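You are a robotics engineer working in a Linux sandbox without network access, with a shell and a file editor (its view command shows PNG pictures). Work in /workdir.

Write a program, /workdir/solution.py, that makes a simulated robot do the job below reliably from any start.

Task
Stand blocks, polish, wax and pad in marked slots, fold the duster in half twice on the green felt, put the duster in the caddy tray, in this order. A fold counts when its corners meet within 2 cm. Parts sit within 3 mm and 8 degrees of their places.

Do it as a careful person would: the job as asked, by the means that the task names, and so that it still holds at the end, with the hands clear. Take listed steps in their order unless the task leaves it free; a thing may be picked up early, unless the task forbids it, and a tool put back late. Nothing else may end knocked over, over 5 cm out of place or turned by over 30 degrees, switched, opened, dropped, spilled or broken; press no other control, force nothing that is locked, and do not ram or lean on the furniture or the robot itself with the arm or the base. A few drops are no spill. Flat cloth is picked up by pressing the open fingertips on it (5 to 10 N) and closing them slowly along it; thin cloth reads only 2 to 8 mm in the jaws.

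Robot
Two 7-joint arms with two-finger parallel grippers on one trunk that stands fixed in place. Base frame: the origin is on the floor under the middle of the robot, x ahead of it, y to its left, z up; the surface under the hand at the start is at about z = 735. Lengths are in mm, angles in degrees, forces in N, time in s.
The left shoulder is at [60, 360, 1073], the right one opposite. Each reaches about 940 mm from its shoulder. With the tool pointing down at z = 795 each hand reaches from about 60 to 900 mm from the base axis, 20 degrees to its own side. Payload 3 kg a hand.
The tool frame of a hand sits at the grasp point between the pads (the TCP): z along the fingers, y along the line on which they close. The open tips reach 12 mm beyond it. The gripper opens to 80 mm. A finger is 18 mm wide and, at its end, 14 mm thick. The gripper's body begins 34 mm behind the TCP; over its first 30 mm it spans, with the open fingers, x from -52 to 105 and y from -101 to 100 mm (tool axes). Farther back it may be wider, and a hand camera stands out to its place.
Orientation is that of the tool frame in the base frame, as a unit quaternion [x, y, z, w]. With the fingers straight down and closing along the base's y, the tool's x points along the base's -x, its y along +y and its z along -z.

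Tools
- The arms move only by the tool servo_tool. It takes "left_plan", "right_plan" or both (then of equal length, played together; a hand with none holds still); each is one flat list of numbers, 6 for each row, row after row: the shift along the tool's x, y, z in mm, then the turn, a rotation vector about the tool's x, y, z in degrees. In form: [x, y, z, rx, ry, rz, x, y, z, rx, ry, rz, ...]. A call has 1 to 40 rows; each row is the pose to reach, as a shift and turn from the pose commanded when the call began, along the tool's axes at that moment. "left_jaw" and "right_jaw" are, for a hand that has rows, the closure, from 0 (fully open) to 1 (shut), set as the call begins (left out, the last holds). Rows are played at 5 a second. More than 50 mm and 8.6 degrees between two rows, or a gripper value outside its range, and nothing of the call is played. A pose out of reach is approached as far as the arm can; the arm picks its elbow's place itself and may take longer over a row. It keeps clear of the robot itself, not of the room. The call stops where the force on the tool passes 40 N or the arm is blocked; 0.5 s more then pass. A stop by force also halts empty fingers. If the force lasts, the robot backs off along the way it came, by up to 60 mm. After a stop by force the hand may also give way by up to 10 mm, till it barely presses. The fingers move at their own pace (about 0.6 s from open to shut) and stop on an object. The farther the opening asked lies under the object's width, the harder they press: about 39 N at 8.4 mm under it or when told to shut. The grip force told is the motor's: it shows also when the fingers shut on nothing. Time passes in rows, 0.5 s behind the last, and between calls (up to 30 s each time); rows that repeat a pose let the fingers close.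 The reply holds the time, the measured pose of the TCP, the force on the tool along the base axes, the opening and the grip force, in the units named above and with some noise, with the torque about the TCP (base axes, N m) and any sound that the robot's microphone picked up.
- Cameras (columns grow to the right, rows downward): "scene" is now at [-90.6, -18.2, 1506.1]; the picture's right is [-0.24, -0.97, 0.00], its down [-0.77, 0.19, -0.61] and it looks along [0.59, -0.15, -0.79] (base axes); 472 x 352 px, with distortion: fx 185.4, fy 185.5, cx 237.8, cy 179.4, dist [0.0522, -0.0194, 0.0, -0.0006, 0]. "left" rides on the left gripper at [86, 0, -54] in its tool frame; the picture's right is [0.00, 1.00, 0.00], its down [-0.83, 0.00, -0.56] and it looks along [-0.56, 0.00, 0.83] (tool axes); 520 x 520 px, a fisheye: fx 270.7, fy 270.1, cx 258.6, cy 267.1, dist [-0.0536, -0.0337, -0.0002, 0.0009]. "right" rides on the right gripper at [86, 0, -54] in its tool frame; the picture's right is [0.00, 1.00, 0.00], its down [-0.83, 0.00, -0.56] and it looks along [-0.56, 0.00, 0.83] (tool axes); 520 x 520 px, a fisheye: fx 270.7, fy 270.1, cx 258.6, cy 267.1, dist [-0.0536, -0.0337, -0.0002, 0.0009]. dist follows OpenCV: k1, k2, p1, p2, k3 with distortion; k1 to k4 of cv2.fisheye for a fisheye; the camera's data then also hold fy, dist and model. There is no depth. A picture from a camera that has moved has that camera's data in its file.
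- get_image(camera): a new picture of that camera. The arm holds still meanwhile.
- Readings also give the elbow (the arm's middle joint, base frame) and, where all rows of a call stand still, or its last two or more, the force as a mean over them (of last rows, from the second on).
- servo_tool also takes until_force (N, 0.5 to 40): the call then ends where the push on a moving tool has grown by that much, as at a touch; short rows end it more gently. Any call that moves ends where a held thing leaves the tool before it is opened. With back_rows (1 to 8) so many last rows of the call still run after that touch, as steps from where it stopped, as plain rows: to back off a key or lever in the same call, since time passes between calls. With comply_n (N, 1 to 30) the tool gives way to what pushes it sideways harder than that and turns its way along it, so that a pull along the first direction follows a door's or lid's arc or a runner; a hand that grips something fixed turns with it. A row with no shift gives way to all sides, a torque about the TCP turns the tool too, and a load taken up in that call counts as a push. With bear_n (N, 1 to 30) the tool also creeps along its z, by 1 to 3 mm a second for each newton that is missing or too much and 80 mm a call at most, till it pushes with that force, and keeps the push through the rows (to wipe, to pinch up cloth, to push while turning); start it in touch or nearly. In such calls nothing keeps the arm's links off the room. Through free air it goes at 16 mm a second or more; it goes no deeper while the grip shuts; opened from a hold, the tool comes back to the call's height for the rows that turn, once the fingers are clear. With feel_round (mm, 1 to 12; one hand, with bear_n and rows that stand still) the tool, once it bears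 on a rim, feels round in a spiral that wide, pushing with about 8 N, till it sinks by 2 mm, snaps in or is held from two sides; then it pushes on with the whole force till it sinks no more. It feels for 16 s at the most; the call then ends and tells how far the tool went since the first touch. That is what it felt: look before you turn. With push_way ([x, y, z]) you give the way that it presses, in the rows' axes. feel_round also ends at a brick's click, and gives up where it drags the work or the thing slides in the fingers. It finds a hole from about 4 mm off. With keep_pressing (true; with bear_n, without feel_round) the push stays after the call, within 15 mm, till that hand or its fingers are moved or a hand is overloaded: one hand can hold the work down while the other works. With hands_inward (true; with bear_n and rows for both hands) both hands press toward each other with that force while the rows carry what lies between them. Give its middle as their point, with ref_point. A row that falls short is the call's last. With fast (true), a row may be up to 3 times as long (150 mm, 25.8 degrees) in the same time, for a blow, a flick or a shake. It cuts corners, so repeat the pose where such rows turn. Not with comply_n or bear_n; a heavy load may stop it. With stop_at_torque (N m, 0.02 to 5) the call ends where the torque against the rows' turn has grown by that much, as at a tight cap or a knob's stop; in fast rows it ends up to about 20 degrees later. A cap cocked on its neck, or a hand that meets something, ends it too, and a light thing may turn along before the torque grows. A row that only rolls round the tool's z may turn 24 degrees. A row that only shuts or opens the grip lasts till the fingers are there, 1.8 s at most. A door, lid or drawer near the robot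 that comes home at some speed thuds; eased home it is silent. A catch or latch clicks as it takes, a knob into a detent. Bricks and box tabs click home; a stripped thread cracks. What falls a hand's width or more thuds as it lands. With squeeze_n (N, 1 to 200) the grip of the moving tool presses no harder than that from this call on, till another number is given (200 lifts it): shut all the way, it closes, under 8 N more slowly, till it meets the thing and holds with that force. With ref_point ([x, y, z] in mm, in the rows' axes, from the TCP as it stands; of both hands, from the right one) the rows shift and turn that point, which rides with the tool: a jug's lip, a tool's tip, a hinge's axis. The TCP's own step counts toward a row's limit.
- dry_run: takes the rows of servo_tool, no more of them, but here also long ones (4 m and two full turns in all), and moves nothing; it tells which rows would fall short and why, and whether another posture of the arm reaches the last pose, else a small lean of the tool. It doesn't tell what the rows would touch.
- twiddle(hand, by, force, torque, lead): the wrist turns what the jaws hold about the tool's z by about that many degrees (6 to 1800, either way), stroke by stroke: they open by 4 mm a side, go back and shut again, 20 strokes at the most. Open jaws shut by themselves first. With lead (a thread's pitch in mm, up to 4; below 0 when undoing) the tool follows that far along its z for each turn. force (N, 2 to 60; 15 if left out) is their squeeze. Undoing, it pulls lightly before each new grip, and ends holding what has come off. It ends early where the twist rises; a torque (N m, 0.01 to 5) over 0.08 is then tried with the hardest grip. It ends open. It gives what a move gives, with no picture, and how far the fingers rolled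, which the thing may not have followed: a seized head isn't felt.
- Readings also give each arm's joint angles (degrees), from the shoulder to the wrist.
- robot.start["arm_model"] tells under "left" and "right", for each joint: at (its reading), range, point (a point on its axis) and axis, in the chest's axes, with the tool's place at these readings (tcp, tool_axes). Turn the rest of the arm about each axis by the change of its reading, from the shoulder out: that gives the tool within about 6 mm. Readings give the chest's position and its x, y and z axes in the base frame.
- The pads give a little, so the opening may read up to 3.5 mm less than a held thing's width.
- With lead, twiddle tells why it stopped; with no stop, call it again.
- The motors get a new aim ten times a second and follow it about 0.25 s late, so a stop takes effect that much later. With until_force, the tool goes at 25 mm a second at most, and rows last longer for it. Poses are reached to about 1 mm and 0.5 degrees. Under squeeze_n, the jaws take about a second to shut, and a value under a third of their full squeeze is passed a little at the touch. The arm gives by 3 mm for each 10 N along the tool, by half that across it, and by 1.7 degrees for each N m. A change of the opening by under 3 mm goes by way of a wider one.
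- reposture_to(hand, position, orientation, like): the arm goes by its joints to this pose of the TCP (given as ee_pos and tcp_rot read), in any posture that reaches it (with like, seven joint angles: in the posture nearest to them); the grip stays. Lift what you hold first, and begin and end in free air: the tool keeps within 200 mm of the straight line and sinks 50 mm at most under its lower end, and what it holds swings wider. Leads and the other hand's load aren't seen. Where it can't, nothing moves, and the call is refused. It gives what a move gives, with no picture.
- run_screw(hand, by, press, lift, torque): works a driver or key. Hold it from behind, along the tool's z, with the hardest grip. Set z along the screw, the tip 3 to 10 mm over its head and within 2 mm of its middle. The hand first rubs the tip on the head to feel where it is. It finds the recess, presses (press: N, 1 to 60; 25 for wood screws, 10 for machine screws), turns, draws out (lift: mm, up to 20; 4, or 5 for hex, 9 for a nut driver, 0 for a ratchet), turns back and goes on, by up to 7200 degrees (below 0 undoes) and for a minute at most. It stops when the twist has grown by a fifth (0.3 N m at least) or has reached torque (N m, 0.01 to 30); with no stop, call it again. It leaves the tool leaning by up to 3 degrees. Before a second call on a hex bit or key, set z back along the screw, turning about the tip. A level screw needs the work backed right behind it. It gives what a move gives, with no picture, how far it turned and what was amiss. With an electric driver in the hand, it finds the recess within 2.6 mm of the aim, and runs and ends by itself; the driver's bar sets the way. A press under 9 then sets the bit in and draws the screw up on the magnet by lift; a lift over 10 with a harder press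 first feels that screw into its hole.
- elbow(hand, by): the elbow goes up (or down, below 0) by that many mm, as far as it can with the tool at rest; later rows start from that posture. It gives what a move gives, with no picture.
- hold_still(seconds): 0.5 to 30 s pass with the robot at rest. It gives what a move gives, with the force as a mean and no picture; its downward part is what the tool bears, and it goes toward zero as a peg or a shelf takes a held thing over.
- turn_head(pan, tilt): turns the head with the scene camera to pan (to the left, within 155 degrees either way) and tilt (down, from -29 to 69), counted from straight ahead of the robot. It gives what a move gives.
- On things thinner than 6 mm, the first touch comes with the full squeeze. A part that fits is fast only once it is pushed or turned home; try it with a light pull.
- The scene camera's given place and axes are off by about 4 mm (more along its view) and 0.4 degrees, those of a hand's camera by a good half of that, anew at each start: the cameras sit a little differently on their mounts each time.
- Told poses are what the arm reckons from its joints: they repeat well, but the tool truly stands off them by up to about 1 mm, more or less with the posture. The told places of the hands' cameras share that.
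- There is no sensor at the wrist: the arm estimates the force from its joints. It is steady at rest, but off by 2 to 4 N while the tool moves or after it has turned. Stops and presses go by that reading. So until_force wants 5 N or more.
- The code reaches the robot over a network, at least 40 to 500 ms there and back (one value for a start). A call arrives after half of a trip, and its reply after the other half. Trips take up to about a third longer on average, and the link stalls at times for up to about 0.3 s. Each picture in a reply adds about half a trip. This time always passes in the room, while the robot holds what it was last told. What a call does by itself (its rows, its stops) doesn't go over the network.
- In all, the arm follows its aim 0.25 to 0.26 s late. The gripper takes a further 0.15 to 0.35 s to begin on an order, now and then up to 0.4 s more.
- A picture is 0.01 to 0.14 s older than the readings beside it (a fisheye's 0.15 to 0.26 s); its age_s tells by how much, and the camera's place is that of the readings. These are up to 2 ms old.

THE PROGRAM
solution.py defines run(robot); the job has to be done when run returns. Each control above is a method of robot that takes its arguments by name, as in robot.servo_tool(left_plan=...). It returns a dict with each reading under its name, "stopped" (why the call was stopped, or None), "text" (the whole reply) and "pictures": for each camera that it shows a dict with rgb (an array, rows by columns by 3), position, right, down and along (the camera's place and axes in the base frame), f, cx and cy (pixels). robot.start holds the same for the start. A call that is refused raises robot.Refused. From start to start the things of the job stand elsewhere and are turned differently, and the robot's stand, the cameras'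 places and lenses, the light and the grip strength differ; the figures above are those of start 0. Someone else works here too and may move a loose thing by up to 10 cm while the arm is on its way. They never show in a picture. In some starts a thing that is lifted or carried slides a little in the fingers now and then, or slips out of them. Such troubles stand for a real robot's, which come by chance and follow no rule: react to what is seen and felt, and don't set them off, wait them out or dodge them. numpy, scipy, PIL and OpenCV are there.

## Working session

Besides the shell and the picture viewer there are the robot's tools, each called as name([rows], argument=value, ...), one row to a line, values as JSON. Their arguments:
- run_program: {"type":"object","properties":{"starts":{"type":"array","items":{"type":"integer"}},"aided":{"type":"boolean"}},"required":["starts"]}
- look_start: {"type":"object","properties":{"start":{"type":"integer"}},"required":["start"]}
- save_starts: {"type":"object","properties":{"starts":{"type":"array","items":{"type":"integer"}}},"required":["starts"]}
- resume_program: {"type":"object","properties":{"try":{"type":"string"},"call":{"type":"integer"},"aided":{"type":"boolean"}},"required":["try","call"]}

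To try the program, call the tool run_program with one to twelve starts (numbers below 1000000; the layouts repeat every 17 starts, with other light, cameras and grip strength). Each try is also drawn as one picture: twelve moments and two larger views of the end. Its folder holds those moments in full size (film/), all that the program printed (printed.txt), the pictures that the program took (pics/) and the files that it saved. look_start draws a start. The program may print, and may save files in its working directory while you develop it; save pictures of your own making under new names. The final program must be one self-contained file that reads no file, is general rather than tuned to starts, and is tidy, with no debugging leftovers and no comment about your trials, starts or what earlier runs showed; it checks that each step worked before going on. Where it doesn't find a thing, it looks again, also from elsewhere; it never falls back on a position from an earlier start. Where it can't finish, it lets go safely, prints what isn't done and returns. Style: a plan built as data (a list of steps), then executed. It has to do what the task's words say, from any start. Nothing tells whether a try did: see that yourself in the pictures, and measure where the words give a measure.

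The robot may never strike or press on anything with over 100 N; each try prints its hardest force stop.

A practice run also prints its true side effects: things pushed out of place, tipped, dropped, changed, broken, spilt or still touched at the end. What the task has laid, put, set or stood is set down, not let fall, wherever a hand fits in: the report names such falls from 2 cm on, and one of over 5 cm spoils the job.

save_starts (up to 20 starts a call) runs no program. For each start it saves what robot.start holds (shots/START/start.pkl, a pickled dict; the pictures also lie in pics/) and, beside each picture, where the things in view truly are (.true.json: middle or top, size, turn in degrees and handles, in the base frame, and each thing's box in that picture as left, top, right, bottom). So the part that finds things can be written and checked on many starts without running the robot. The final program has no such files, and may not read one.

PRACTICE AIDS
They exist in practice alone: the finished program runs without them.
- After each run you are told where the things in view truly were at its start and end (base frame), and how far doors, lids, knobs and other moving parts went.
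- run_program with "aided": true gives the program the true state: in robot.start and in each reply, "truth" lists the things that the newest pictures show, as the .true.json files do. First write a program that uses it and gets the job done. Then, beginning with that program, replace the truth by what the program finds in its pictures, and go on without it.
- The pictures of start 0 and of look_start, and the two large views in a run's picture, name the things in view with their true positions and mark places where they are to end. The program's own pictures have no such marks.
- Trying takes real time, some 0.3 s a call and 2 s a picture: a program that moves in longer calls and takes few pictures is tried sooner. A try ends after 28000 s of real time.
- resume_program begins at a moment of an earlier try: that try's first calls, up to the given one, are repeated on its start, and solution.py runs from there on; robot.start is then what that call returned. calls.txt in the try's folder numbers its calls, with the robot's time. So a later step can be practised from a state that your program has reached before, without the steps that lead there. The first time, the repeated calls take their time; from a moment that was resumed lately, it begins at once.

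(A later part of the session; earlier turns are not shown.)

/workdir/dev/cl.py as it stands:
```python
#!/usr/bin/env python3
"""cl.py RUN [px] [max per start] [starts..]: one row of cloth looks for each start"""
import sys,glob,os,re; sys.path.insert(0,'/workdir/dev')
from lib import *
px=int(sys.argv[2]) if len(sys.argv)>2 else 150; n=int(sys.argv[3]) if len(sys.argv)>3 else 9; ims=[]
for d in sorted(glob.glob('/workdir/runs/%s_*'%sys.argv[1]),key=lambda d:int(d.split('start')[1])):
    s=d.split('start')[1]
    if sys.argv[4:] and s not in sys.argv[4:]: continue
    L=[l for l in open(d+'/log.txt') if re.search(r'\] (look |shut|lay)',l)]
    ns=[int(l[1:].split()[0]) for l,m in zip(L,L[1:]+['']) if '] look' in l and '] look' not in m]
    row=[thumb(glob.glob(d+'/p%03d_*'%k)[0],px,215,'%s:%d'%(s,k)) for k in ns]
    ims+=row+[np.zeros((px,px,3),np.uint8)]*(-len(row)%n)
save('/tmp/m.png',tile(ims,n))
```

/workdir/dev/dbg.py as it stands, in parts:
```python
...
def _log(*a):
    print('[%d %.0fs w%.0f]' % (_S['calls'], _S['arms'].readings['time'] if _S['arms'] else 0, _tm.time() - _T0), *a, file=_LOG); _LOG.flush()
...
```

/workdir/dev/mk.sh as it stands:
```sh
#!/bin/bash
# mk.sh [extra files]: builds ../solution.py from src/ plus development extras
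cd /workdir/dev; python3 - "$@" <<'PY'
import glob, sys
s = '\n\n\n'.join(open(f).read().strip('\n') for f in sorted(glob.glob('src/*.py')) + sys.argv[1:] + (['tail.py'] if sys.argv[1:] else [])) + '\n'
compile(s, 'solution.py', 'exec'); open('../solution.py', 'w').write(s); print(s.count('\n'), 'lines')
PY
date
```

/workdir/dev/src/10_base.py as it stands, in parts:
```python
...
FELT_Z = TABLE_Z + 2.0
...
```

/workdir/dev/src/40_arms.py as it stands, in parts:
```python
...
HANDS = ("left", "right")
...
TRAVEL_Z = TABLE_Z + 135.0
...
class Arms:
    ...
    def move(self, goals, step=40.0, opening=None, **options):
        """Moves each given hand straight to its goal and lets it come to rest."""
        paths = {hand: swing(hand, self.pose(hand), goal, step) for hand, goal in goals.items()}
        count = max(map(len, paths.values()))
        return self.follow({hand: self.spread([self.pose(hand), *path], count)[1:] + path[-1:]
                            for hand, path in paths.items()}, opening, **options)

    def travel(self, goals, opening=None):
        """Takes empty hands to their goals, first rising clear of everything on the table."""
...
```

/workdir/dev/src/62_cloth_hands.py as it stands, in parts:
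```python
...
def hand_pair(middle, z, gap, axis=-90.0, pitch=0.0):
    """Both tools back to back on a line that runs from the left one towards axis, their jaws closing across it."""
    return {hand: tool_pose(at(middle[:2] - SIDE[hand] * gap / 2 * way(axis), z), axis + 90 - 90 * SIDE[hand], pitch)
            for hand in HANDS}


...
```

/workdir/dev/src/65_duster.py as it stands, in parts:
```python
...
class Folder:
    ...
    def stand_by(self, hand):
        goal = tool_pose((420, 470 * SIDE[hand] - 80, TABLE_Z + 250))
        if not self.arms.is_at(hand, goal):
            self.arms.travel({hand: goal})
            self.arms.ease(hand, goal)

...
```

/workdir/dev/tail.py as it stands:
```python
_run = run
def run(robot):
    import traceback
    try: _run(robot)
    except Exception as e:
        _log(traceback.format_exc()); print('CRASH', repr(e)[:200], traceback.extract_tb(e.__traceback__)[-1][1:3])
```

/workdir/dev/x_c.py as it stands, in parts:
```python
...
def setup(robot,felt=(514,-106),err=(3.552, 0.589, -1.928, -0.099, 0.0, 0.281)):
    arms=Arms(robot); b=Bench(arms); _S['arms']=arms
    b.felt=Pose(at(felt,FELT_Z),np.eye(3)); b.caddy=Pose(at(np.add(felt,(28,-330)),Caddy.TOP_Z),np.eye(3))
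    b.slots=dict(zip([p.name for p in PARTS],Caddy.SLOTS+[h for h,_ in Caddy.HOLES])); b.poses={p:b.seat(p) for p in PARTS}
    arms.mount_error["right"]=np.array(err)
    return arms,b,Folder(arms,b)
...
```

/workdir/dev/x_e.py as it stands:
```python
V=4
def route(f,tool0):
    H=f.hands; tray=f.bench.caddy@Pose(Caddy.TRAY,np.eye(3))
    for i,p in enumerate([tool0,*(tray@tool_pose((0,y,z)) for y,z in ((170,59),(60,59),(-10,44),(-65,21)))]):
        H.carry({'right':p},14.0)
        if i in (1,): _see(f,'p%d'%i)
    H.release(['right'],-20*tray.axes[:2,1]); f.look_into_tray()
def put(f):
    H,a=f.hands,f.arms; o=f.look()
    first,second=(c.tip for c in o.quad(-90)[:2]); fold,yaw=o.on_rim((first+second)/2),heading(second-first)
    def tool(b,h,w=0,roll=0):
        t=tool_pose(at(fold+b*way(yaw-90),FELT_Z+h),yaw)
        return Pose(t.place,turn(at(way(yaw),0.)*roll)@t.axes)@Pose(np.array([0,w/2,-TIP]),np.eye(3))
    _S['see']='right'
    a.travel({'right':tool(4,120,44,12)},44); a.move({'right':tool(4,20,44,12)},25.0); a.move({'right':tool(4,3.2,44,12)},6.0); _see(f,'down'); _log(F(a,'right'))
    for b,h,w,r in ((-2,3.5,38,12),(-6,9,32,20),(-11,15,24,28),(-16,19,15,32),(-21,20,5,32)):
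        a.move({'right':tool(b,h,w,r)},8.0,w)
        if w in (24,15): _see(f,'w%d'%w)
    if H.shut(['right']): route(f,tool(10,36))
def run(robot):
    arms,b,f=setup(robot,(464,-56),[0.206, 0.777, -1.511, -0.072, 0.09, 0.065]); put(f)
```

View /tmp/m.png

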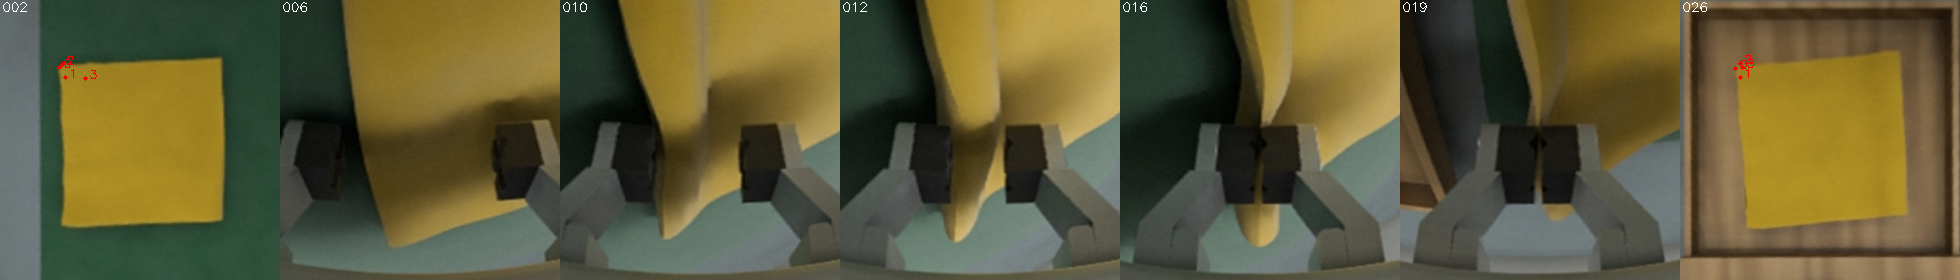

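```bash
cd /workdir/dev; cp x_e.py x_e5_scoop.py; ./cl.py 060 140 14; ./sm.py 060 | cut -c1-330
```

```text
060_start35 983s w2229: PARTS@189(355s) j9.7 j2.9 j0.0 j2.0 t301 j0.0 j2.3 j2.3 t244 j2.9 j2.0 t215 j12.2 j6.1 j2.2 j2.0 t244 j2.2/2.3 t173 j2.0 j2.0 t346 CRASH@456 !@456 CRASH TimeoutError('cloth time limit') (2107, '_gu<148 355 208 134 79 247|286 120 136 254 >
060_start36 994s w2078: PARTS@190(399s) j5.2 j2.9 j0.0 j1.6 t294 j2.0/2.5 t214 j2.0 j5.2 j2.1 t347 j8.1/3.1 j2.3 t167 j2.1 j2.9 t269 j2.1/2.1 t154 CRASH@414 !@414 CRASH TimeoutError('cloth time limit') (2107, '_gu<235 73 216 237 319 170|234 324 60 236 >
060_start37 924s w1979: PARTS@159(309s) j2.7 j1.8 t250 slip@210 j0.0/3.0 j1.8 t193 j1.8/1.8 t167 FORCE@259 FORCE@260 FORCE@262 j1.8/1.8 t179 j1.8 j0.0 j1.5 t284 meet@328 meet@335 j1.8/2.7 meet@351 t177 j1.8 FORCE@383 FORCE@385 FORCE@386 j1.5 t319 j1.8/2.1 t213 CRASH@420 !@420 CRASH TimeoutError('cloth time limit') (2107, '_gu<24
060_start38 984s w2233: PARTS@158(349s) j2.9 j1.9 t269 j0.0/1.9 j1.9 t169 j1.7/2.7 t286 j2.0/2.0 t208 slip@286 j1.9 j2.0 t310 j1.9/5.3 j2.6 t196 j1.9/2.0 t194 j1.9 j3.1 t287 CRASH@404 !@404 CRASH TimeoutError('cloth time limit') (2107, '_gu<189 353 164 212 62 156|343 261 128 31 >
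060_start39 930s w1834: PARTS@174(347s) j2.1 j1.8 t263 j1.8/2.1 t168 j1.8/1.8 t235 FORCE@265 FORCE@267 j1.8/1.8 t238 FLAT@282 j1.8/1.8 F1@303<283 292 18 4 282 290|144 299 149 303 > j1.8 meet@321 !@322  the hands did not keep hold of the duster.<283 292 18 4 282 290|144 295 146 304 > meet@330 j1.8/1.8 t213 FORCE@362 j1.8/1.8 t238
060_start41 929s w1990: slip@116 PARTS@190(348s) slip@206 j3.0 j2.3 t244 meet@241 j2.0 j2.0 t240 FLAT@286 j2.0/2.0 F1@307<13 300 289 293 282 8|139 299 148 296 > j2.0 j3.3 !@341  the corners of the second fold do not meet.<22 35 14 17 5 18|135 162 145 147 > j2.0 j0.0 j2.0 t348 j2.0/3.0 t209 j2.0/2.6 t147 j2.0/2.0 t154 CRASH@456 !
060_start42 895s w1935: PARTS@163(316s) slip@177 j2.0 j0.0 j2.0 t296 j2.5/2.0 t196 j1.8/2.9 t262 j1.8/2.0 t205 j2.0 j2.0 t280 j1.8/2.5 t215 j2.0/9.5 j2.2 t181 j2.0/2.2 t219 FLAT@392 j1.8/2.0 CRASH@411 !@411 CRASH TimeoutError('cloth time limit') (2107, '_gu<288 376 240 224 359 283|286 257 296 266 >
060_start44 939s w2013: PARTS@166(350s) j2.0 j0.0 j1.8 t287 j1.4/2.1 t186 FORCE@246 j2.0/2.2 t155 j0.0/2.0 j2.0 t194 FLAT@294 j2.0/2.0 F1@315<283 293 10 5 281 292|146 295 149 295 > j0.0 j2.2 j5.0 !@361  the corners of the second fold do not meet.<17 18 13 26 36 25|126 155 138 155 > j2.0 j0.0 j1.8 t348 CRASH@411 !@411 CRASH Timeo
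060_start46 973s w2029: PARTS@163(354s) j2.0 j2.5 t258 meet@210 meet@219 j2.0/11.7 j2.3 t205 j2.0 j2.0 t333 j2.2/1.8 t193 j1.7 j1.8 t305 j2.0/1.8 t236 FORCE@382 FORCE@384 j1.8/0.0 FORCE@391 j2.0 t232 CRASH@406 !@406 CRASH TimeoutError('cloth time limit') (2107, '_gu<218 379 264 290 332 232|260 263 295 263 >
060_start47 970s w2122: PARTS@204(377s) j8.7 j6.1 j2.6 j5.8 slip@266 slip@267 j2.9 t219 j2.0 j1.7 t288 j2.0/2.0 t237 FLAT@339 j2.0/1.9 F1@360<295 301 6 16 283 289|147 300 149 300 > j1.9 j3.1 !@394  the corners of the second fold do not meet.<20 21 1 20 6 8|143 164 135 145 > j2.0 j2.0 t347 j1.9/2.0 t198 FLAT@459 j2.0/2.0 CRASH@47
060_start49 870s w1949: PARTS@156(289s) j2.6 j2.0 t283 j2.0/2.2 t181 j2.0/2.6 t163 FORCE@246 FORCE@249 j1.8/2.6 t211 j2.0 j0.0 j2.0 t347 j2.0/2.3 t197 j2.0 j2.9 t249 j2.3 j1.8 t242 CRASH@407 !@407 CRASH TimeoutError('cloth time limit') (2107, '_gu<191 181 99 10 183 173|230 151 158 108 >
060_start50 900s w1866: PARTS@186(334s) j2.6 j0.0 j0.0 j1.9 t310 slip@260 j2.6/2.2 t189 j1.9/1.9 t246 FLAT@294 j1.9/1.9 F1@315<4 292 293 294 295 2|146 299 147 300 > j3.5 meet@333 !@334  the hands did not keep hold of the duster.<4 292 293 294 295 2|146 300 148 300 > meet@342 j1.9/1.9 t227 FLAT@368 j1.9/1.9 F1@389<3 299 296 290 2
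```

View /tmp/m.png

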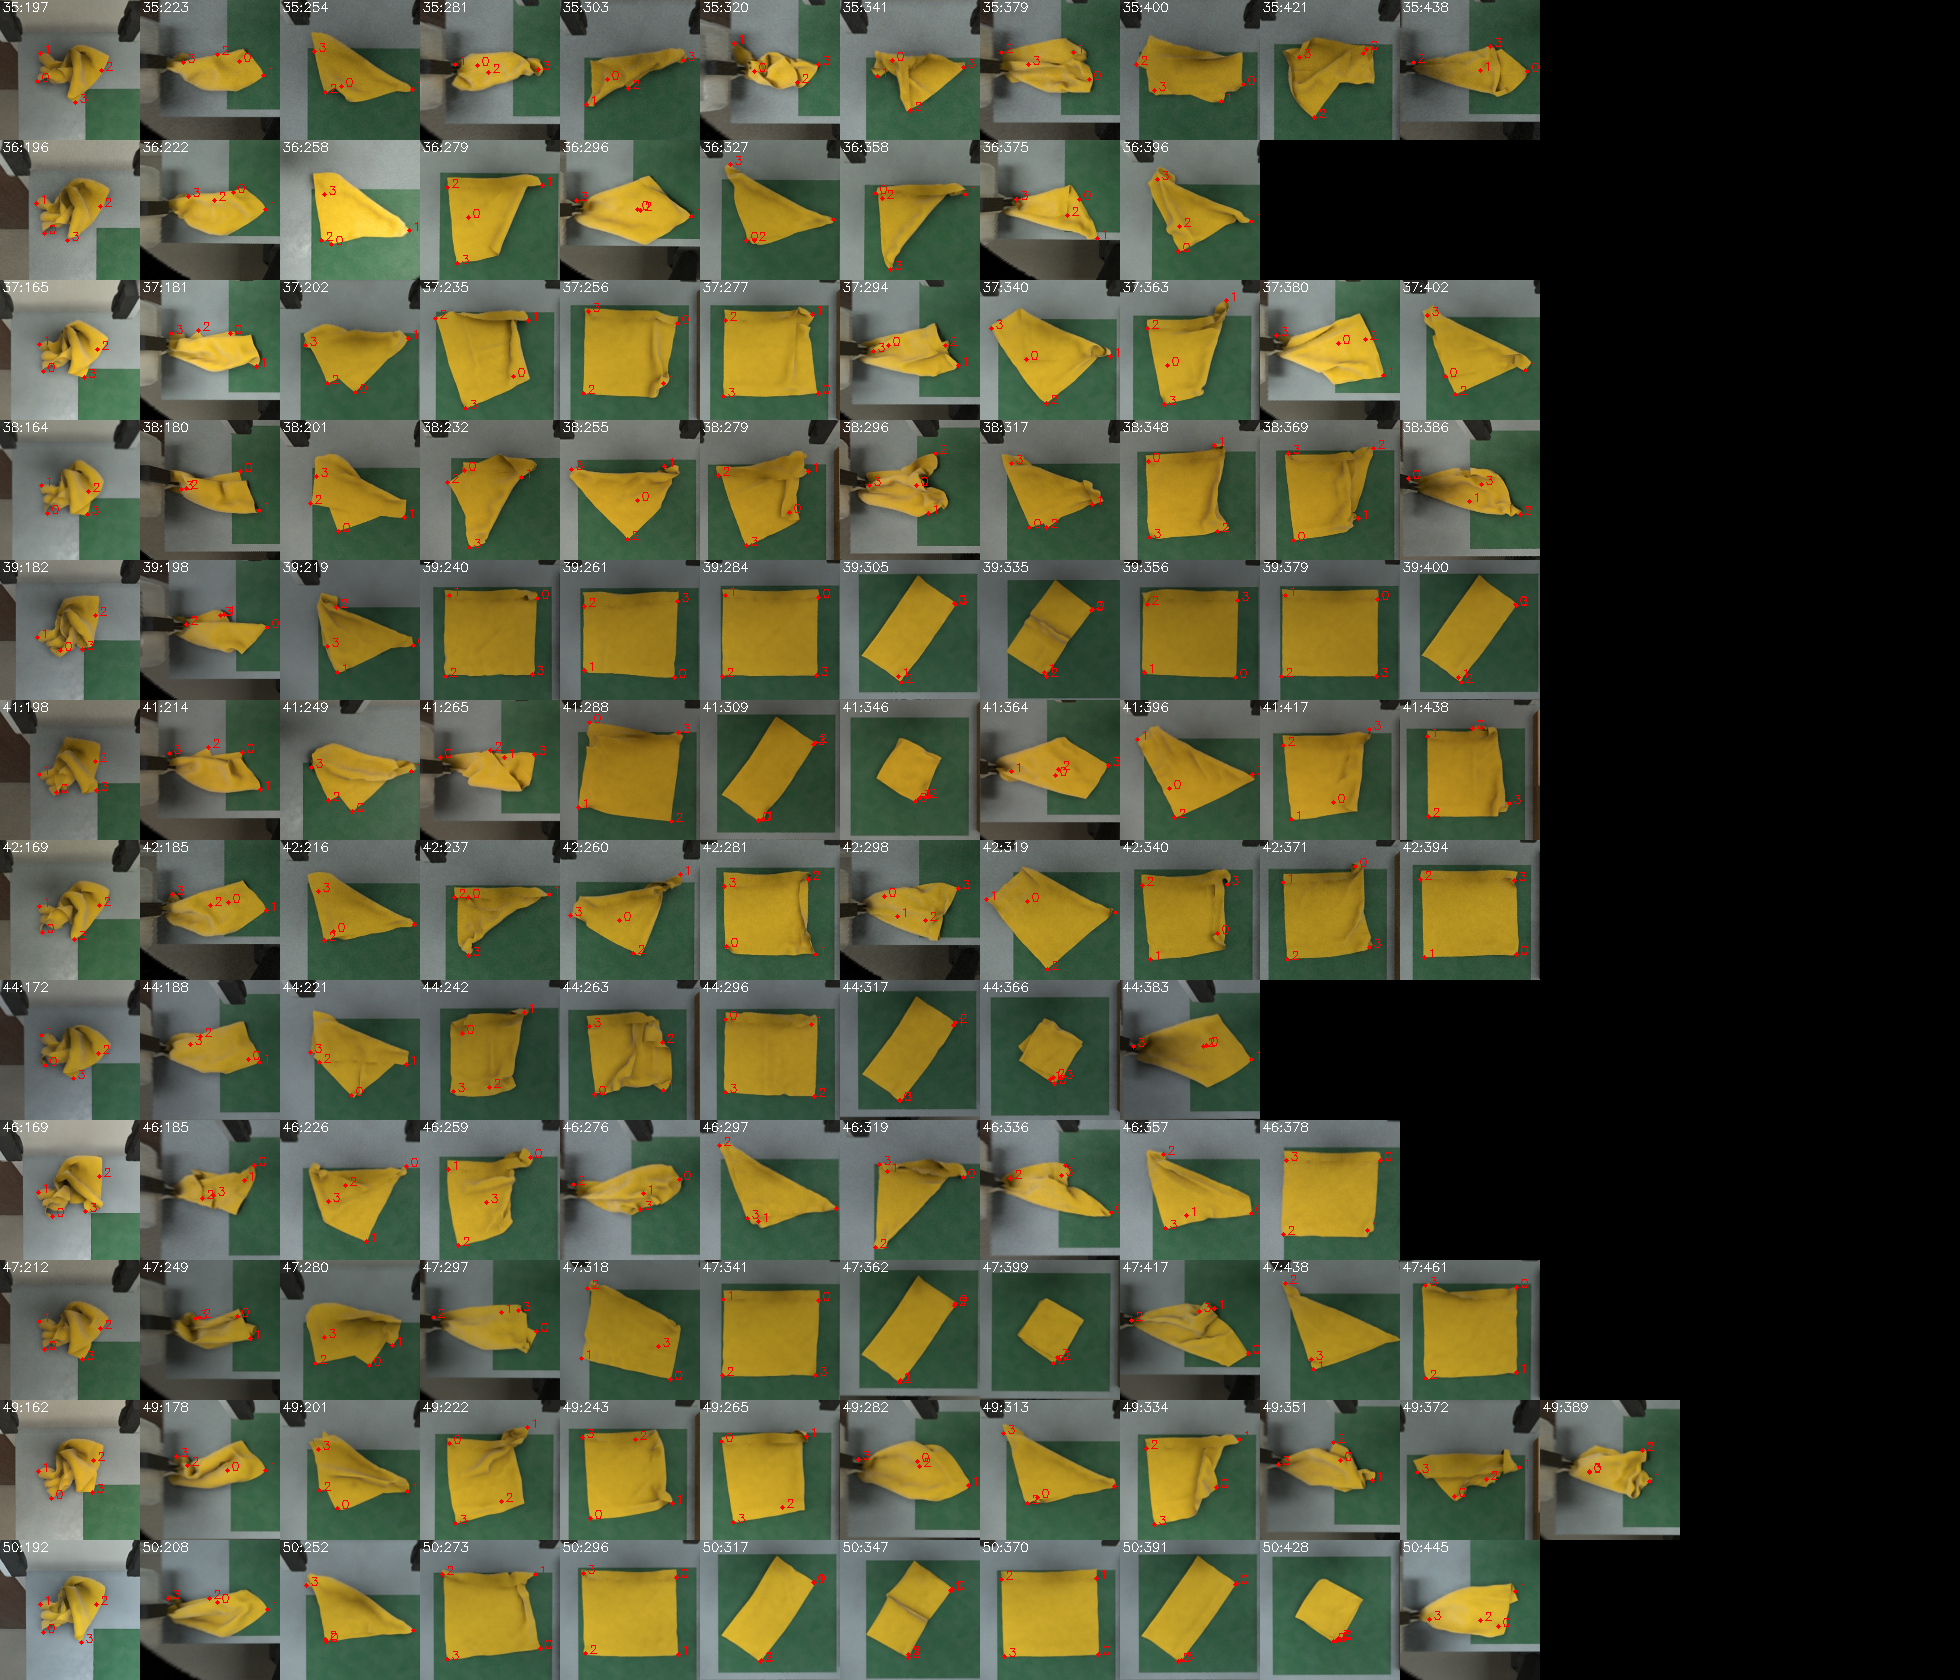

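```bash
cd /workdir/dev; cat > x_e.py <<'E'
def run(robot):
    arms,b,f=setup(robot,(464,-56),[0.206, 0.777, -1.511, -0.072, 0.09, 0.065])
    for felt in ((464,-56),(564,-56),(564,-156),(464,-156)):
        for axis,mid in ((-160,(-25,135)),(-185,(10,138))):
            for h in HANDS: f.stand_by(h)
            m=np.add(felt,mid); ok=arms.travel(hand_pair(m,TRAVEL_Z,270,axis),44)
            s=arms.move(hand_pair(m,FELT_Z+45,220,axis),30); s2=arms.move(hand_pair(m,FELT_Z+150,170,axis),30)
            s3=arms.move(hand_pair(np.add(felt,(-150,25)),FELT_Z+310,170),30)
            _log(felt,axis,ok,s,s2,s3,[np.round(arms.readings[h+'_joint angles']).astype(int).tolist() for h in HANDS])
E
./mk.sh dbg.py x_c.py x_e.py
```

```text
2146 lines
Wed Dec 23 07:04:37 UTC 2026
```

resume_program(try="071_start45", call=267)

```text
start 45: the program ran to its end; ended at 703 s after 59 calls; force stops 0; side effects: none; picture: runs/079_start45/film.png
truly, at the start (base frame, mm): purple sanding block middle [378.0, 11.0, 767.0], turned 9.0 degrees; red sanding block middle [509.0, 240.0, 765.0], turned -142.0 degrees; orange sanding block middle [416.0, 279.0, 765.0], turned 173.0 degrees; green sanding block middle [484.0, 55.0, 767.0], turned 94.0 degrees; blue sanding block middle [489.0, 173.0, 765.0], turned -102.0 degrees; polish bottle middle [570.0, 246.0, 782.0], turned -79.0 degrees; wax tin middle [401.0, 190.0, 762.0], turned 154.0 degrees; buffing pad middle [311.0, 203.0, 773.0], turned -74.0 degrees; duster middle [684.0, 224.0, 752.0], its own corners [[620.0, 305.0, 736.0], [704.0, 322.0, 746.0], [693.0, 132.0, 736.0], [584.0, 206.0, 736.0]], 26% lying open; green felt top [464.0, -56.0, 737.0], turned 90.0 degrees; caddy tray top [576.0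, -386.0, 741.0], turned -90.0 degrees; finishing caddy middle [492.0, -386.0, 752.0], turned -90.0 degrees
truly, at the end (base frame, mm): purple sanding block middle [341.0, -292.0, 773.0], turned -90.0 degrees; red sanding block middle [342.0, -339.0, 773.0], turned 90.0 degrees; orange sanding block middle [342.0, -386.0, 773.0], turned 90.0 degrees; green sanding block middle [341.0, -433.0, 773.0], turned 90.0 degrees; blue sanding block middle [342.0, -480.0, 773.0], turned 91.0 degrees; polish bottle middle [420.0, -309.0, 790.0], turned -78.0 degrees; wax tin middle [421.0, -386.0, 770.0], turned 133.0 degrees; buffing pad middle [421.0, -464.0, 781.0], turned -74.0 degrees; duster middle [451.0, 34.0, 740.0], its own corners [[518.0, 107.0, 744.0], [509.0, 103.0, 742.0], [522.0, 107.0, 738.0], [509.0, 86.0, 737.0]], 25% lying open; green felt top [464.0, -56.0, 737.0], turned 90.0 degrees; caddy tray top [576.0, -386.0, 741.0], turned -90.0 degrees; finishing caddy middle [492.0, -386.0, 752.0], turned -90.0 degrees
truly, parts that move: door lever turns from 0 (shut) to 40 (open) degrees: -0 at the start, -0 to -0 on the way, -0 at the end
```

```bash
cd /workdir/runs/079*; cut -c1-330 log.txt
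```

```text
[5 540s w14] (464, -56) -160 True None None None [[-87, 32, 140, 147, -23, 61, -21], [25, -35, 18, 154, 12, 60, -56]]
[7 549s w22] unwind (left, P([420. 390. 985.] [  0. 180.   0.])) -> None [-17.6, -26.6, 13.5, 158.7, 8.2, 47.6, -11.1]
[11 562s w34]    stop: row 4 (left hand): the arm was blocked (arm near the other arm) [] [569.  74. 842.] 43.8/0N [377.  90. 843.] 44.2/0N [ -40   82   83  114  -86   80 -112] [ 19  27  35 126 -27  34  79]
[12 566s w37] (464, -56) -185 True None stopped in row 4 (left hand): the arm was blocked (arm near the other arm); the commanded pose is now the measured one None [[-52, 67, 116, 143, -55, 86, 5], [14, -38, 28, 154, 20, 61, -63]]
[14 573s w42] unwind (left, P([420. 390. 985.] [  0. 180.   0.])) -> None [-17.3, -26.6, 13.3, 158.7, 7.9, 47.6, -10.7]
[19 588s w54] (564, -56) -160 True None None None [[-73, 27, 118, 135, -27, 62, -29], [-9, -25, 42, 142, 19, 59, -71]]
[21 596s w61] unwind (left, P([420. 390. 985.] [  0. 180.   0.])) -> None [-17.3, -26.6, 13.4, 158.8, 8.0, 47.3, -10.8]
[25 609s w73]    stop:  ['left hand out of reach, approached as far as the arm can: row 2 (row 2: the arm would meet the other arm; short by 19.0 mm and 0.0 degrees)', 'right hand out of reach, approached as far as the arm can: row 2 (row 2: the arm would meet the other arm; short by 19.0 mm and 0.0 degrees)'] [676.  73. 816.] 4
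[26 610s w74]    stop: row 1 (left hand): the arm was blocked (arm near the other arm) ['left hand out of reach, approached as far as the arm can: row 1 (row 1: the arm would meet the other arm; short by 23.0 mm and 6.0 degrees)'] [676.  73. 816.] 43.8/0N [473.  91. 816.] 44.2/0N [ -29   85   80   91  -85   79 -124] [-89 -45 134
[26 610s w74] (564, -56) -185 True None None stopped in row 1 (left hand): the arm was blocked (arm near the other arm); the commanded pose is now the measured one [[-29, 85, 80, 91, -85, 79, -124], [-89, -45, 134, 110, 46, 45, 24]]
[28 612s w77]    stop:  ['left hand out of reach, approached as far as the arm can: row 1 (row 1: the arm would meet the other arm; short by 15.0 mm and 6.0 degrees)'] [674.  76. 871.] 43.8/0N [ -30   78   81   92  -78   80 -123] [-89 -45 134 110  46  45  24]
[30 618s w82] unwind (left) -> None [-2.8, -22.6, 2.7, 149.5, 1.5, 52.9, -1.3]
[37 636s w98] (564, -156) -160 True None None None [[-14, 0, 63, 123, 0, 57, -41], [-99, 48, 126, 148, -39, 70, -36]]
[40 647s w106] unwind (right, P([ 420. -550.  985.] [  0. 180.   0.])) -> None [-12.1, -17.6, -16.0, 150.9, -6.5, 46.4, -22.9]
[43 656s w113]    stop:  ['left hand out of reach, approached as far as the arm can: row 2 (row 2: the arm would meet the other arm; short by 19.0 mm and 0.0 degrees)', 'right hand out of reach, approached as far as the arm can: row 2 (row 2: the arm would meet the other arm; short by 19.0 mm and 0.0 degrees)'] [677. -27. 816.] 
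[44 657s w114]    stop:  ['left hand out of reach, approached as far as the arm can: row 1 (row 1: the arm would meet the other arm; short by 22.0 mm and 6.0 degrees)'] [670. -28. 821.] 43.8/0N [468. -27. 835.] 44.2/0N [ -12   81   74   78  -77   76 -120] [ 18  21  20 132 -15  29  47]
[44 657s w114] (564, -156) -185 True None None None [[-12, 81, 74, 78, -77, 76, -120], [18, 21, 20, 132, -15, 29, 47]]
[47 667s w123] unwind (left, P([420. 390. 985.] [  0. 180.   0.])) -> None [-17.4, -26.7, 13.5, 158.9, 8.0, 47.2, -10.7]
[53 683s w135] (464, -156) -160 True None None None [[2, -18, 53, 134, 17, 58, -45], [24, -48, 6, 164, 4, 64, -64]]
[58 699s w149]    stop:  ['left hand out of reach, approached as far as the arm can: row 4 (row 4: the arm would meet the other arm; short by 19.0 mm and 0.0 degrees)', 'right hand out of reach, approached as far as the arm can: row 4 (row 4: the arm would meet the other arm; short by 19.0 mm and 0.0 degrees)'] [563. -25. 869.] 
[59 702s w152] (464, -156) -185 True None None None [[-37, 48, 107, 130, -47, 74, 3], [19, -49, 10, 164, 9, 65, -68]]
```

```bash
cd /workdir/dev; grep -h -B3 "tauten" ../runs/060_start{39,41,44,47,50}/log.txt | grep -v "stop:\|reach" | cut -c1-170 | head -24; cat mock.py; cat src/55_stand.py
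```

```text
[207 429s w592] shut True ([(1.8, 38.9)], [array([449.,  79., 754.])])
[211 440s w632] tauten 263.00 [(2.1, 39.0), (1.8, 38.6)]
--
[228 484s w753] shut True ([(1.8, 38.4), (2.1, 39.1)], [array([533.,  53., 752.]), array([ 602., -100.,  753.])])
[232 493s w788] tauten 168.40 [(1.8, 38.8), (2.1, 38.7)]
--
[249 535s w886] shut True ([(1.8, 39.1), (1.8, 38.9)], [array([457.,  66., 753.]), array([ 455., -156.,  754.])])
[253 544s w909] tauten 235.30 [(1.8, 39.4), (1.8, 38.9)]
--
[270 584s w992] shut True ([(1.8, 39.1), (1.8, 39.4)], [array([466.,  87., 755.]), array([ 451., -140.,  756.])])
[274 593s w1019] tauten 238.80 [(1.8, 38.6), (1.8, 38.9)]
--
[344 758s w1389] shut True ([(1.8, 38.9), (1.8, 39.0)], [array([452.,  14., 754.]), array([595., -88., 752.])])
[348 769s w1426] tauten 213.90 [(1.8, 38.8), (1.8, 39.0)]
--
[365 809s w1531] shut True ([(1.8, 38.8), (1.8, 38.8)], [array([461.,  89., 755.]), array([ 449., -145.,  755.])])
[369 817s w1563] tauten 238.30 [(1.8, 39.4), (1.8, 39.1)]
--
[223 422s w641] shut True ([(2.3, 21.5)], [array([420.,  68., 754.])])
[227 431s w681] tauten 244.81 [(2.6, 20.9), (2.3, 20.5)]
--
[274 536s w947] shut True ([(2.0, 21.2)], [array([488.,  60., 753.])])
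[278 545s w974] tauten 240.90 [(2.0, 21.0), (2.0, 21.3)]
--
"""smoke test: replays stored pictures against a kinematic stand-in for the robot, to catch crashes in the cloth stage"""
import sys,glob,os,pickle,numpy as np,re
os.makedirs('/tmp/mock',exist_ok=True); os.chdir('/tmp/mock')
exec(compile(open('/workdir/solution.py').read(),'solution.py','exec'))
d='/workdir/runs/058_start45/'
def P(n): return pickle.load(open(glob.glob(d+'p%03d_*'%n)[0],'rb'))
class R:
    class Refused(Exception): pass
    def __init__(s,seq): s.seq=list(seq); s.start=P(174); s.r=dict(s.start); s.r.pop('pictures'); s.r.update(stopped=None,text=''); s.last=174; s.rng=np.random.default_rng(int(sys.argv[1]))
    def get_image(s,camera):
        if sys._getframe(2).f_code.co_name!='_see': s.last=s.seq.pop(0) if s.seq else s.rng.choice([174,190,211,234,255,282])
        r=P(s.last); return dict(pictures={camera:next(iter(r['pictures'].values()))},truth=r['truth'],rr=r)
    def servo_tool(s,**o):
        for h in HANDS:
            if h+'_plan' in o:
                rows=np.reshape(o[h+'_plan'],(-1,6)); assert len(rows)<=40
                ps=[Pose(np.zeros(3),np.eye(3))]+[Pose(r[:3],turn(r[3:])) for r in rows]
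                for a,b in zip(ps,ps[1:]): assert norm(b.place-a.place)<=50 and norm(turn_vector(a.axes.T@b.axes))<=8.6,(o.keys(),rows)
                p=Pose(np.array(s.r[h+'_ee_pos']),Rotation.from_quat(s.r[h+'_tcp_rot']).as_matrix())@ps[len(ps)//3 if 'until_force' in o else -1]
                s.r[h+'_ee_pos']=p.place; s.r[h+'_tcp_rot']=Rotation.from_matrix(p.axes).as_quat()
                if h+'_jaw' in o: s.r[h+'_width']=80*(1-o[h+'_jaw']) or s.rng.choice([0,2.,7.],p=[.15,.75,.1])
        s.r['time']+=.1; return dict(s.r)
    def reposture_to(s,hand,position,orientation,like): s.r.update({hand+'_ee_pos':position,hand+'_tcp_rot':orientation}); return dict(s.r)
    def dry_run(s,**o): return dict(text='every row is in reach')
r=R([174,174,190,211,234,234,255,255,282]); r.r['right_joint angles'][2]=90
def _v(self,camera,rep):
    q=rep['rr']; c=next(iter(q['pictures'])); return View(q['pictures'][c],Pose(np.array(q[c+'_ee_pos']),Rotation.from_quat(q[c+'_tcp_rot']).as_matrix()),80.,q['fix'])
Arms.view=_v
arms,b,f=setup(r,(464,-56)); b.track_caddy=lambda *a:True
for st in build_plan(b,Stander(arms,b),f)[5:]:
    try: st.action(); _print('ok',st.name)
    except StepFailed as e: _print('failed',st.name,e); f.set_down()
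# ---------------------------------------------------------------- standing the parts in the caddy

@dataclass
class Grasp:
    hand: str
    hold: Pose      # the tool in the part's frame
    width: float
    final: bool     # whether the part can go into its slot held like this

    @property
    def opening(self):
        return self.width + 14.0


class Stander:
    """Stands parts in their slots. Only the right hand reaches those; other grasps bring a part to the felt first."""

    def __init__(self, arms, bench):
        self.arms, self.bench = arms, bench
        self.misses = []

    def stand(self, parts):
        """Stands the parts in their slots, the handiest first."""
        bench = self.bench
        for _ in range(8 + 5 * len(parts)):
            loose = [part for part in parts if not bench.is_seated(part)]
            unplaced = set(PARTS) - set(bench.poses)
            if not loose:
                return
            if unplaced.issuperset(loose) or unplaced - bench.unseen:
                bench.survey()
                for part in bench.unseen.intersection(loose):
                    self.look_into_slot(part)
                if not any(part in bench.poses for part in loose):
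                    raise StepFailed(f"the {loose[0].name} is nowhere to be seen")
                continue
            for block in set(BLOCKS).intersection(bench.poses) - bench.ends_known:
                if bench.poses[block].tilt > 45:
                    bench.tell_ends(block)
            part, grasp = self.next_move([part for part in loose if part in bench.poses])
            if self.pick(part, grasp):
                if part in loose and grasp.final:
                    self.insert(part, grasp)
                else:
                    self.set_aside(part, grasp)
        loose = [part.name for part in parts if not bench.is_seated(part)]
        if loose:
            raise StepFailed(f"the {loose[0]} would not go into its slot")

    def next_move(self, wanted):
        """A wanted part and a grasp for it or, where all are hemmed in, a neighbour to take out of the way."""
        bench = self.bench
        rated = [(merit - 0.03 * bench.slots[part.name][1], part, grasp)
                 for part in wanted for merit, grasp in self.grasps(part)]
        for part, pose in ({} if rated else bench.poses).items():
            distance = min(norm(pose.place - bench.poses[other].place) for other in wanted)
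            if distance < 170 and not bench.is_seated(part):
                rated += [(merit - 0.3 * distance, part, grasp) for merit, grasp in self.grasps(part)]
        if not rated:
            raise StepFailed(f"no hand can get at the {wanted[0].name}")
        return max(rated, key=lambda move: move[0])[1:]

    def grasps(self, part):
        """The ways to take the part as it stands or lies, each with its merit."""
        bench, pose = self.bench, self.bench.poses[part]
        others = np.vstack([np.zeros((0, 3)), *bench.clouds(but=part).values()])
        # Over a slot close to the shoulder the hand has to lean away from the robot.
        lean = 12 if stretch("right", tool_pose(at(bench.seat(part).place, TRAVEL_Z))) < 235 else 0
        slants = {0: 0, lean: 0} | ({} if pose.tilt < 15 else {-38: -3, -46: -2, 54: -5, -90: -25, 90: -25})
        for yaw, (slant, bonus) in itertools.product(range(0, 360, 90 if part in BLOCKS else 10), slants.items()):
            width = part.SIZE[0] if part in BLOCKS and yaw % 180 else part.width
            hold = tool_pose(part.grip_height * UP, yaw, slant)
            if abs(slant) > lean:
                # A fallen part is taken above its middle, so that the fingertips stay off the table.
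                upwards = np.sign(slant) * way(yaw) * (9.0 if part in BLOCKS else 2.0)
                hold = tool_pose(at(upwards, part.grip_height - 1), yaw, slant)
            tool = self.levelled(pose) @ hold
            for hand in HANDS if tool.tilt > 122 else ():
                grasp = Grasp(hand, hold, width, hand == "right" and width == part.width and slant == lean)
                room = hand_clearance(tool, grasp.opening, others)
                if room > 3.0 and bench.fits(hand, tool, grasp.opening) and in_reach(hand, tool.at_height(TRAVEL_Z)):
                    twist = abs(yaw_of(hand, tool) - (90.0 if part not in BLOCKS and hand == "right" else 0.0))
                    missed = sum(hand == other and norm(tool.place - miss.place) < 15
                                 and norm(turn_vector(tool.axes.T @ miss.axes)) < 25 for other, miss in self.misses)
                    yield (min(room, 14) + 0.5 * min(hand_clearance(tool, grasp.opening, bench.duster), 12)
                           + 9 * grasp.final + bonus - 0.012 * twist - 15 * missed
                           - 0.1 * max(330 - stretch(hand, tool), 0)), grasp

    @staticmethod
    def levelled(pose):
        """The pose with a slight tilt taken out: a part that rests on a level surface has none."""
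        nearest = pose.axes.T[abs(pose.axes[2]).argmax()]
        error = np.degrees(np.cross(nearest * np.sign(nearest[2]), UP))
        middle = Pose(40 * UP, np.eye(3))
        return (pose @ middle).nudged(np.r_[0, 0, 0, error]) @ middle.inverse if norm(error) < 4 else pose

    def pick(self, part, grasp):
        """Looks at the part from close above, then takes it. Tells whether the hand holds it."""
        arms, bench, hand = self.arms, self.bench, grasp.hand
        arms.make_room_for(hand)
        planned = self.levelled(bench.poses[part]) @ grasp.hold
        self.misses.append((hand, planned))
        if not arms.travel({hand: planned.at_height(TRAVEL_Z)}, grasp.opening):
            return False
        known = set(bench.poses)
        bench.recheck_around(part, arms.look(hand))
        if set(bench.poses) != known:
            return False
        pose = self.levelled(bench.poses[part])
        tool = pose @ grasp.hold
        others = np.vstack([np.zeros((0, 3)), *bench.clouds(but=part).values()])
        if (norm(tool.place - planned.place) > 12 or norm(turn_vector(tool.axes.T @ planned.axes)) > 15
                or hand_clearance(tool, grasp.opening, others) < 2.0):
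            return False
        del bench.poses[part]
        way_out = UP - tool.axes[2, 1] * tool.axes[:, 1]
        above = tool.shifted(way_out / way_out[2] * (pose(part.skin)[:, 2].max() + TIP + 12 - tool.place[2]))
        arms.move({hand: above.at_height(TRAVEL_Z - 5)})
        if not arms.follow({hand: line(arms.pose(hand), above, 5.0) + line(above, tool, 5.0)}, until_force=8.0):
            arms.grip([hand], 0.0, squeeze_n=part.squeeze)
            if abs(arms.opening(hand) - grasp.width + 1) < 3.5:
                grasp.hold = pose.inverse @ arms.pose(hand)
                self.misses.pop()
                return True
            arms.grip([hand], max(grasp.opening, arms.opening(hand) + 10))
        arms.move({hand: above.at_height(TRAVEL_Z)}, 20.0)
        return False

    def is_holding(self, grasp):
        return abs(self.arms.opening(grasp.hand) - grasp.width + 1) < 5.0

    def carry(self, part, grasp, goal):
        """Takes the held part over the goal (a pose of the tool), low and round things. Tells if it's still held."""
        arms, hand, relief = self.arms, grasp.hand, self.bench.relief()
        start = arms.pose(hand)
        turning = [start, *swing(hand, start, goal)]
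        route = [Pose(place, np.eye(3)) for place in at(self.bench.route(relief, start.place, goal.place, 17.0), 0.0)]
        count = max(len(turning), len(route)) - 1
        path = [Pose(there.place, turned.axes) for there, turned in zip(*(arms.spread(p, count) for p in (route, turning)))]
        points = np.vstack([grasp.hold.inverse(part.skin), hand_points(grasp.width) - 10 * UP])
        tops = relief.widened(12.0)
        tops += np.where(tops > FELT_Z + 2, 22.0, 14.0)
        heights = np.array([(tops[relief.cells(pose(points))] - pose(points)[:, 2]).max() for pose in path])
        heights = ndimage.maximum_filter1d(heights, 3)
        path = [pose.at_height((heights - 15.0 * abs(np.arange(count + 1) - i)).max()) for i, pose in enumerate(path)]
        stopped = arms.follow({hand: line(start, path[0], 17.0) + path[1:] + path[-1:]})
        if stopped and self.is_holding(grasp):
            arms.move({hand: arms.pose(hand).at_height(heights.max() + 20)}, 20.0)
            arms.move({hand: goal.at_height(heights.max() + 20)}, 20.0)
        if not self.is_holding(grasp):
            arms.let_go(hand)
            return False
        return True

    def measure_hold(self, part, grasp, view):
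        """Corrects, from a picture, how the part sits in the jaws. Tells whether it was seen there."""
        def fitted(guess, sigma):
            pose, support = part.fit([view], [view.field], guess, sigma, view.tool.axes, (4, 3, 2.5),
                                     grasp.hold.place[2])
            return support * part.likeness([view], [view.field], pose)[0], pose

        fits = [fitted(view.tool @ grasp.hold.inverse, (1.5, 1, 0.5, 1, 2, 1.5))]
        if fits[0][0] < 0.7:
            shifts = at(grid(np.arange(-16, 17, 1.5), np.arange(-9, 25, 1.5)).reshape(-1, 2), 0.0)[:, (0, 2, 1)]
            shifts, leans = shifts @ view.tool.axes.T, np.arange(-24, 25, 3)
            leaning = [view.tool @ Pose(np.zeros(3), turn((0, lean, 0))) @ grasp.hold.inverse for lean in leans]
            scores = np.array([part.likeness([view], [view.field], pose, shifts) for pose in leaning])
            for i in {len(leans) // 2, *np.argsort(-scores.max(1))[:4]}:
                merit, pose = fitted(leaning[i].shifted(shifts[scores[i].argmax()]), (2, 1, 2, 1, 3, 1.5))
                fits.append((merit * (0.82 - abs(leans[i]) / 120), pose))
        merit, pose = max(fits, key=lambda fit: fit[0])
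        if merit > 0.12:
            # Distance along the line of sight is what a picture tells least well: small changes of it are dropped.
            sunk = view.tool.inverse(pose.place)[2] - grasp.hold.inverse.place[2]
            if abs(sunk) < 3.5:
                pose = pose.shifted(view.tool.axes @ (0.6, 0.0, -1.0) * sunk)
            grasp.hold = pose.inverse @ view.tool
        return merit > 0.12

    def tool_for(self, part, grasp, goal, yaw):
        """The tool's pose that brings the held part to the goal, with the part turned so as to come nearest to yaw."""
        off = wrap(yaw + 90.0 - heading((goal @ grasp.hold).axes[:, 1]))
        twist = off if isinstance(part, Round) else 180.0 * round(off / 180.0)
        return goal @ Pose(np.zeros(3), spin(twist)) @ grasp.hold

    def over_slot(self, part, grasp, gap):
        """The tool's pose at which the part's foot is that far over the rim of its slot."""
        yaw = heading(self.bench.caddy.axes[:, 0]) + (90.0 if isinstance(part, Round) else 0.0)
        return self.tool_for(part, grasp, self.bench.seat(part), yaw).shifted((Caddy.SLOT_DEPTH + gap) * UP)

    def sight(self, part, grasp):
        """Measures the held part and the caddy in one picture. Tells whether both were seen."""
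        view = self.arms.look(grasp.hand)
        return (self.measure_hold(part, grasp, view)
                and self.bench.track_caddy(view, [(view.tool @ grasp.hold.inverse)(part.skin)]))

    def insert(self, part, grasp):
        """Stands the held part in its slot or, failing that, on the felt."""
        arms, hand = self.arms, grasp.hand
        if not self.carry(part, grasp, self.over_slot(part, grasp, 0.0)):
            return
        for aside in ((0, 0), (0, 0), (1.0, 0.6), (-1.0, -0.6), (-0.7, 0.8), (0.7, -0.8)):
            if not self.line_up(part, grasp):
                break
            if self.try_slot(part, grasp, aside):
                arms.grip([hand], grasp.width + 8.0)
                arms.move({hand: arms.pose(hand).shifted(14 * UP)})
                arms.grip([hand], grasp.width + 22.0)
                arms.move({hand: arms.pose(hand).at_height(TRAVEL_Z + 10)}, 20.0)
                self.bench.check_seated(part, arms.look(hand))
                return
            arms.move({hand: self.over_slot(part, grasp, 9.0)}, 15.0)
        if self.is_holding(grasp):
            self.set_aside(part, grasp)
        else:
            arms.let_go(hand)
            self.look_into_slot(part)

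    def line_up(self, part, grasp):
        """Brings the held part close over its slot by sight. Tells whether that worked."""
        arms, hand = self.arms, grasp.hand
        for _ in range(5):
            if not self.is_holding(grasp):
                break
            if not self.sight(part, grasp):
                arms.move({hand: arms.pose(hand).at_height(min(arms.pose(hand).place[2] + 60, TABLE_Z + 270))}, 20.0)
                continue
            goal = self.over_slot(part, grasp, 9.0)
            off = goal.place - arms.pose(hand).place
            if norm(off[:2]) < 3.5 and abs(off[2]) < 16.0:
                return True
            if norm(off[:2]) < 8.0 or self.carry(part, grasp, goal):
                arms.move({hand: goal}, 15.0)
        return False

    def try_slot(self, part, grasp, aside):
        """Lowers the part, a little aside of where its slot was seen if asked. Tells whether it went in."""
        arms, hand = self.arms, grasp.hand

        def depth():
            return self.over_slot(part, grasp, 0.0).place[2] - arms.pose(hand).place[2]

        def sunk_to(goal):
            return arms.pose(hand).shifted((depth() - goal) * UP)

        arms.trim(hand, self.over_slot(part, grasp, 2.5) @ Pose(at(aside, 0.0), np.eye(3)))
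        entered, home = sunk_to(3.5), Caddy.SLOT_DEPTH + 4.0
        arms.follow({hand: line(arms.pose(hand), entered, 1.5) + line(entered, sunk_to(home), 3.0)}, until_force=7.0)
        for force in (10.0, 14.0):
            if 3.0 < depth() < Caddy.SLOT_DEPTH - 2.0:
                arms.touch(hand, sunk_to(home), force, 3.0)
        if abs(depth()) < 4.0:
            grasp.hold = grasp.hold.shifted(-depth() * UP)
        return depth() > Caddy.SLOT_DEPTH - 9.0 and self.is_holding(grasp)

    def look_into_slot(self, part):
        self.arms.make_room_for("right")
        slot = self.bench.seat(part)
        self.bench.check_seated(part, self.bench.view_from("right", slot, (-50, 0, 220), 0.0, 10.0))

    def set_aside(self, part, grasp):
        """Stands the held part on a free spot of the felt; held from its side, it is laid there, top to the right."""
        arms, bench, hand = self.arms, self.bench, grasp.hand
        others = np.vstack([bench.duster, *bench.clouds().values(), bench.caddy.place])
        rests = [Pose(np.zeros(3), spin(yaw)) for yaw in range(-180, 180, 30)]
        if grasp.hold.tilt < 110:
            lying = tool_pose(np.zeros(3)) @ grasp.hold.inverse
            rests = [Pose(-lying(part.skin)[:, 2].min() * UP, spin(yaw - heading(lying.axes[:, 2]))) @ lying
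                     for yaw in (-120, -90, -60, 90)]
        rated = []
        for spot in bench.felt(at(grid(np.arange(-120, 121, 30), np.arange(-90, 121, 30)).reshape(-1, 2), 0.0)):
            room = norm((others - spot)[:, :2]).min()
            for goal in (rest.shifted(spot) for rest in rests):
                tool, now = goal @ grasp.hold, arms.pose(hand)
                if 300 < stretch(hand, tool) < 660 and bench.fits(hand, tool, grasp.opening):
                    effort = abs(yaw_of(hand, tool) - yaw_of(hand, now)) + norm(spot - now.place)
                    rated.append((min(room, 110) + 4 * min(hand_clearance(tool, grasp.opening, others), 25)
                                  - 0.05 * effort, goal))
        rated.sort(key=lambda pair: -pair[0])
        goal = next((goal for _, goal in rated[:200:8] if arms.can_reach(hand, goal @ grasp.hold)), None)
        if not goal:
            self.misses.append((hand, arms.pose(hand)))
        elif self.carry(part, grasp, goal @ grasp.hold):
            arms.move({hand: (goal @ grasp.hold).shifted(14 * UP)}, 15.0)
            if self.is_holding(grasp):
                bench.poses[part] = goal
        arms.let_go(hand)
```

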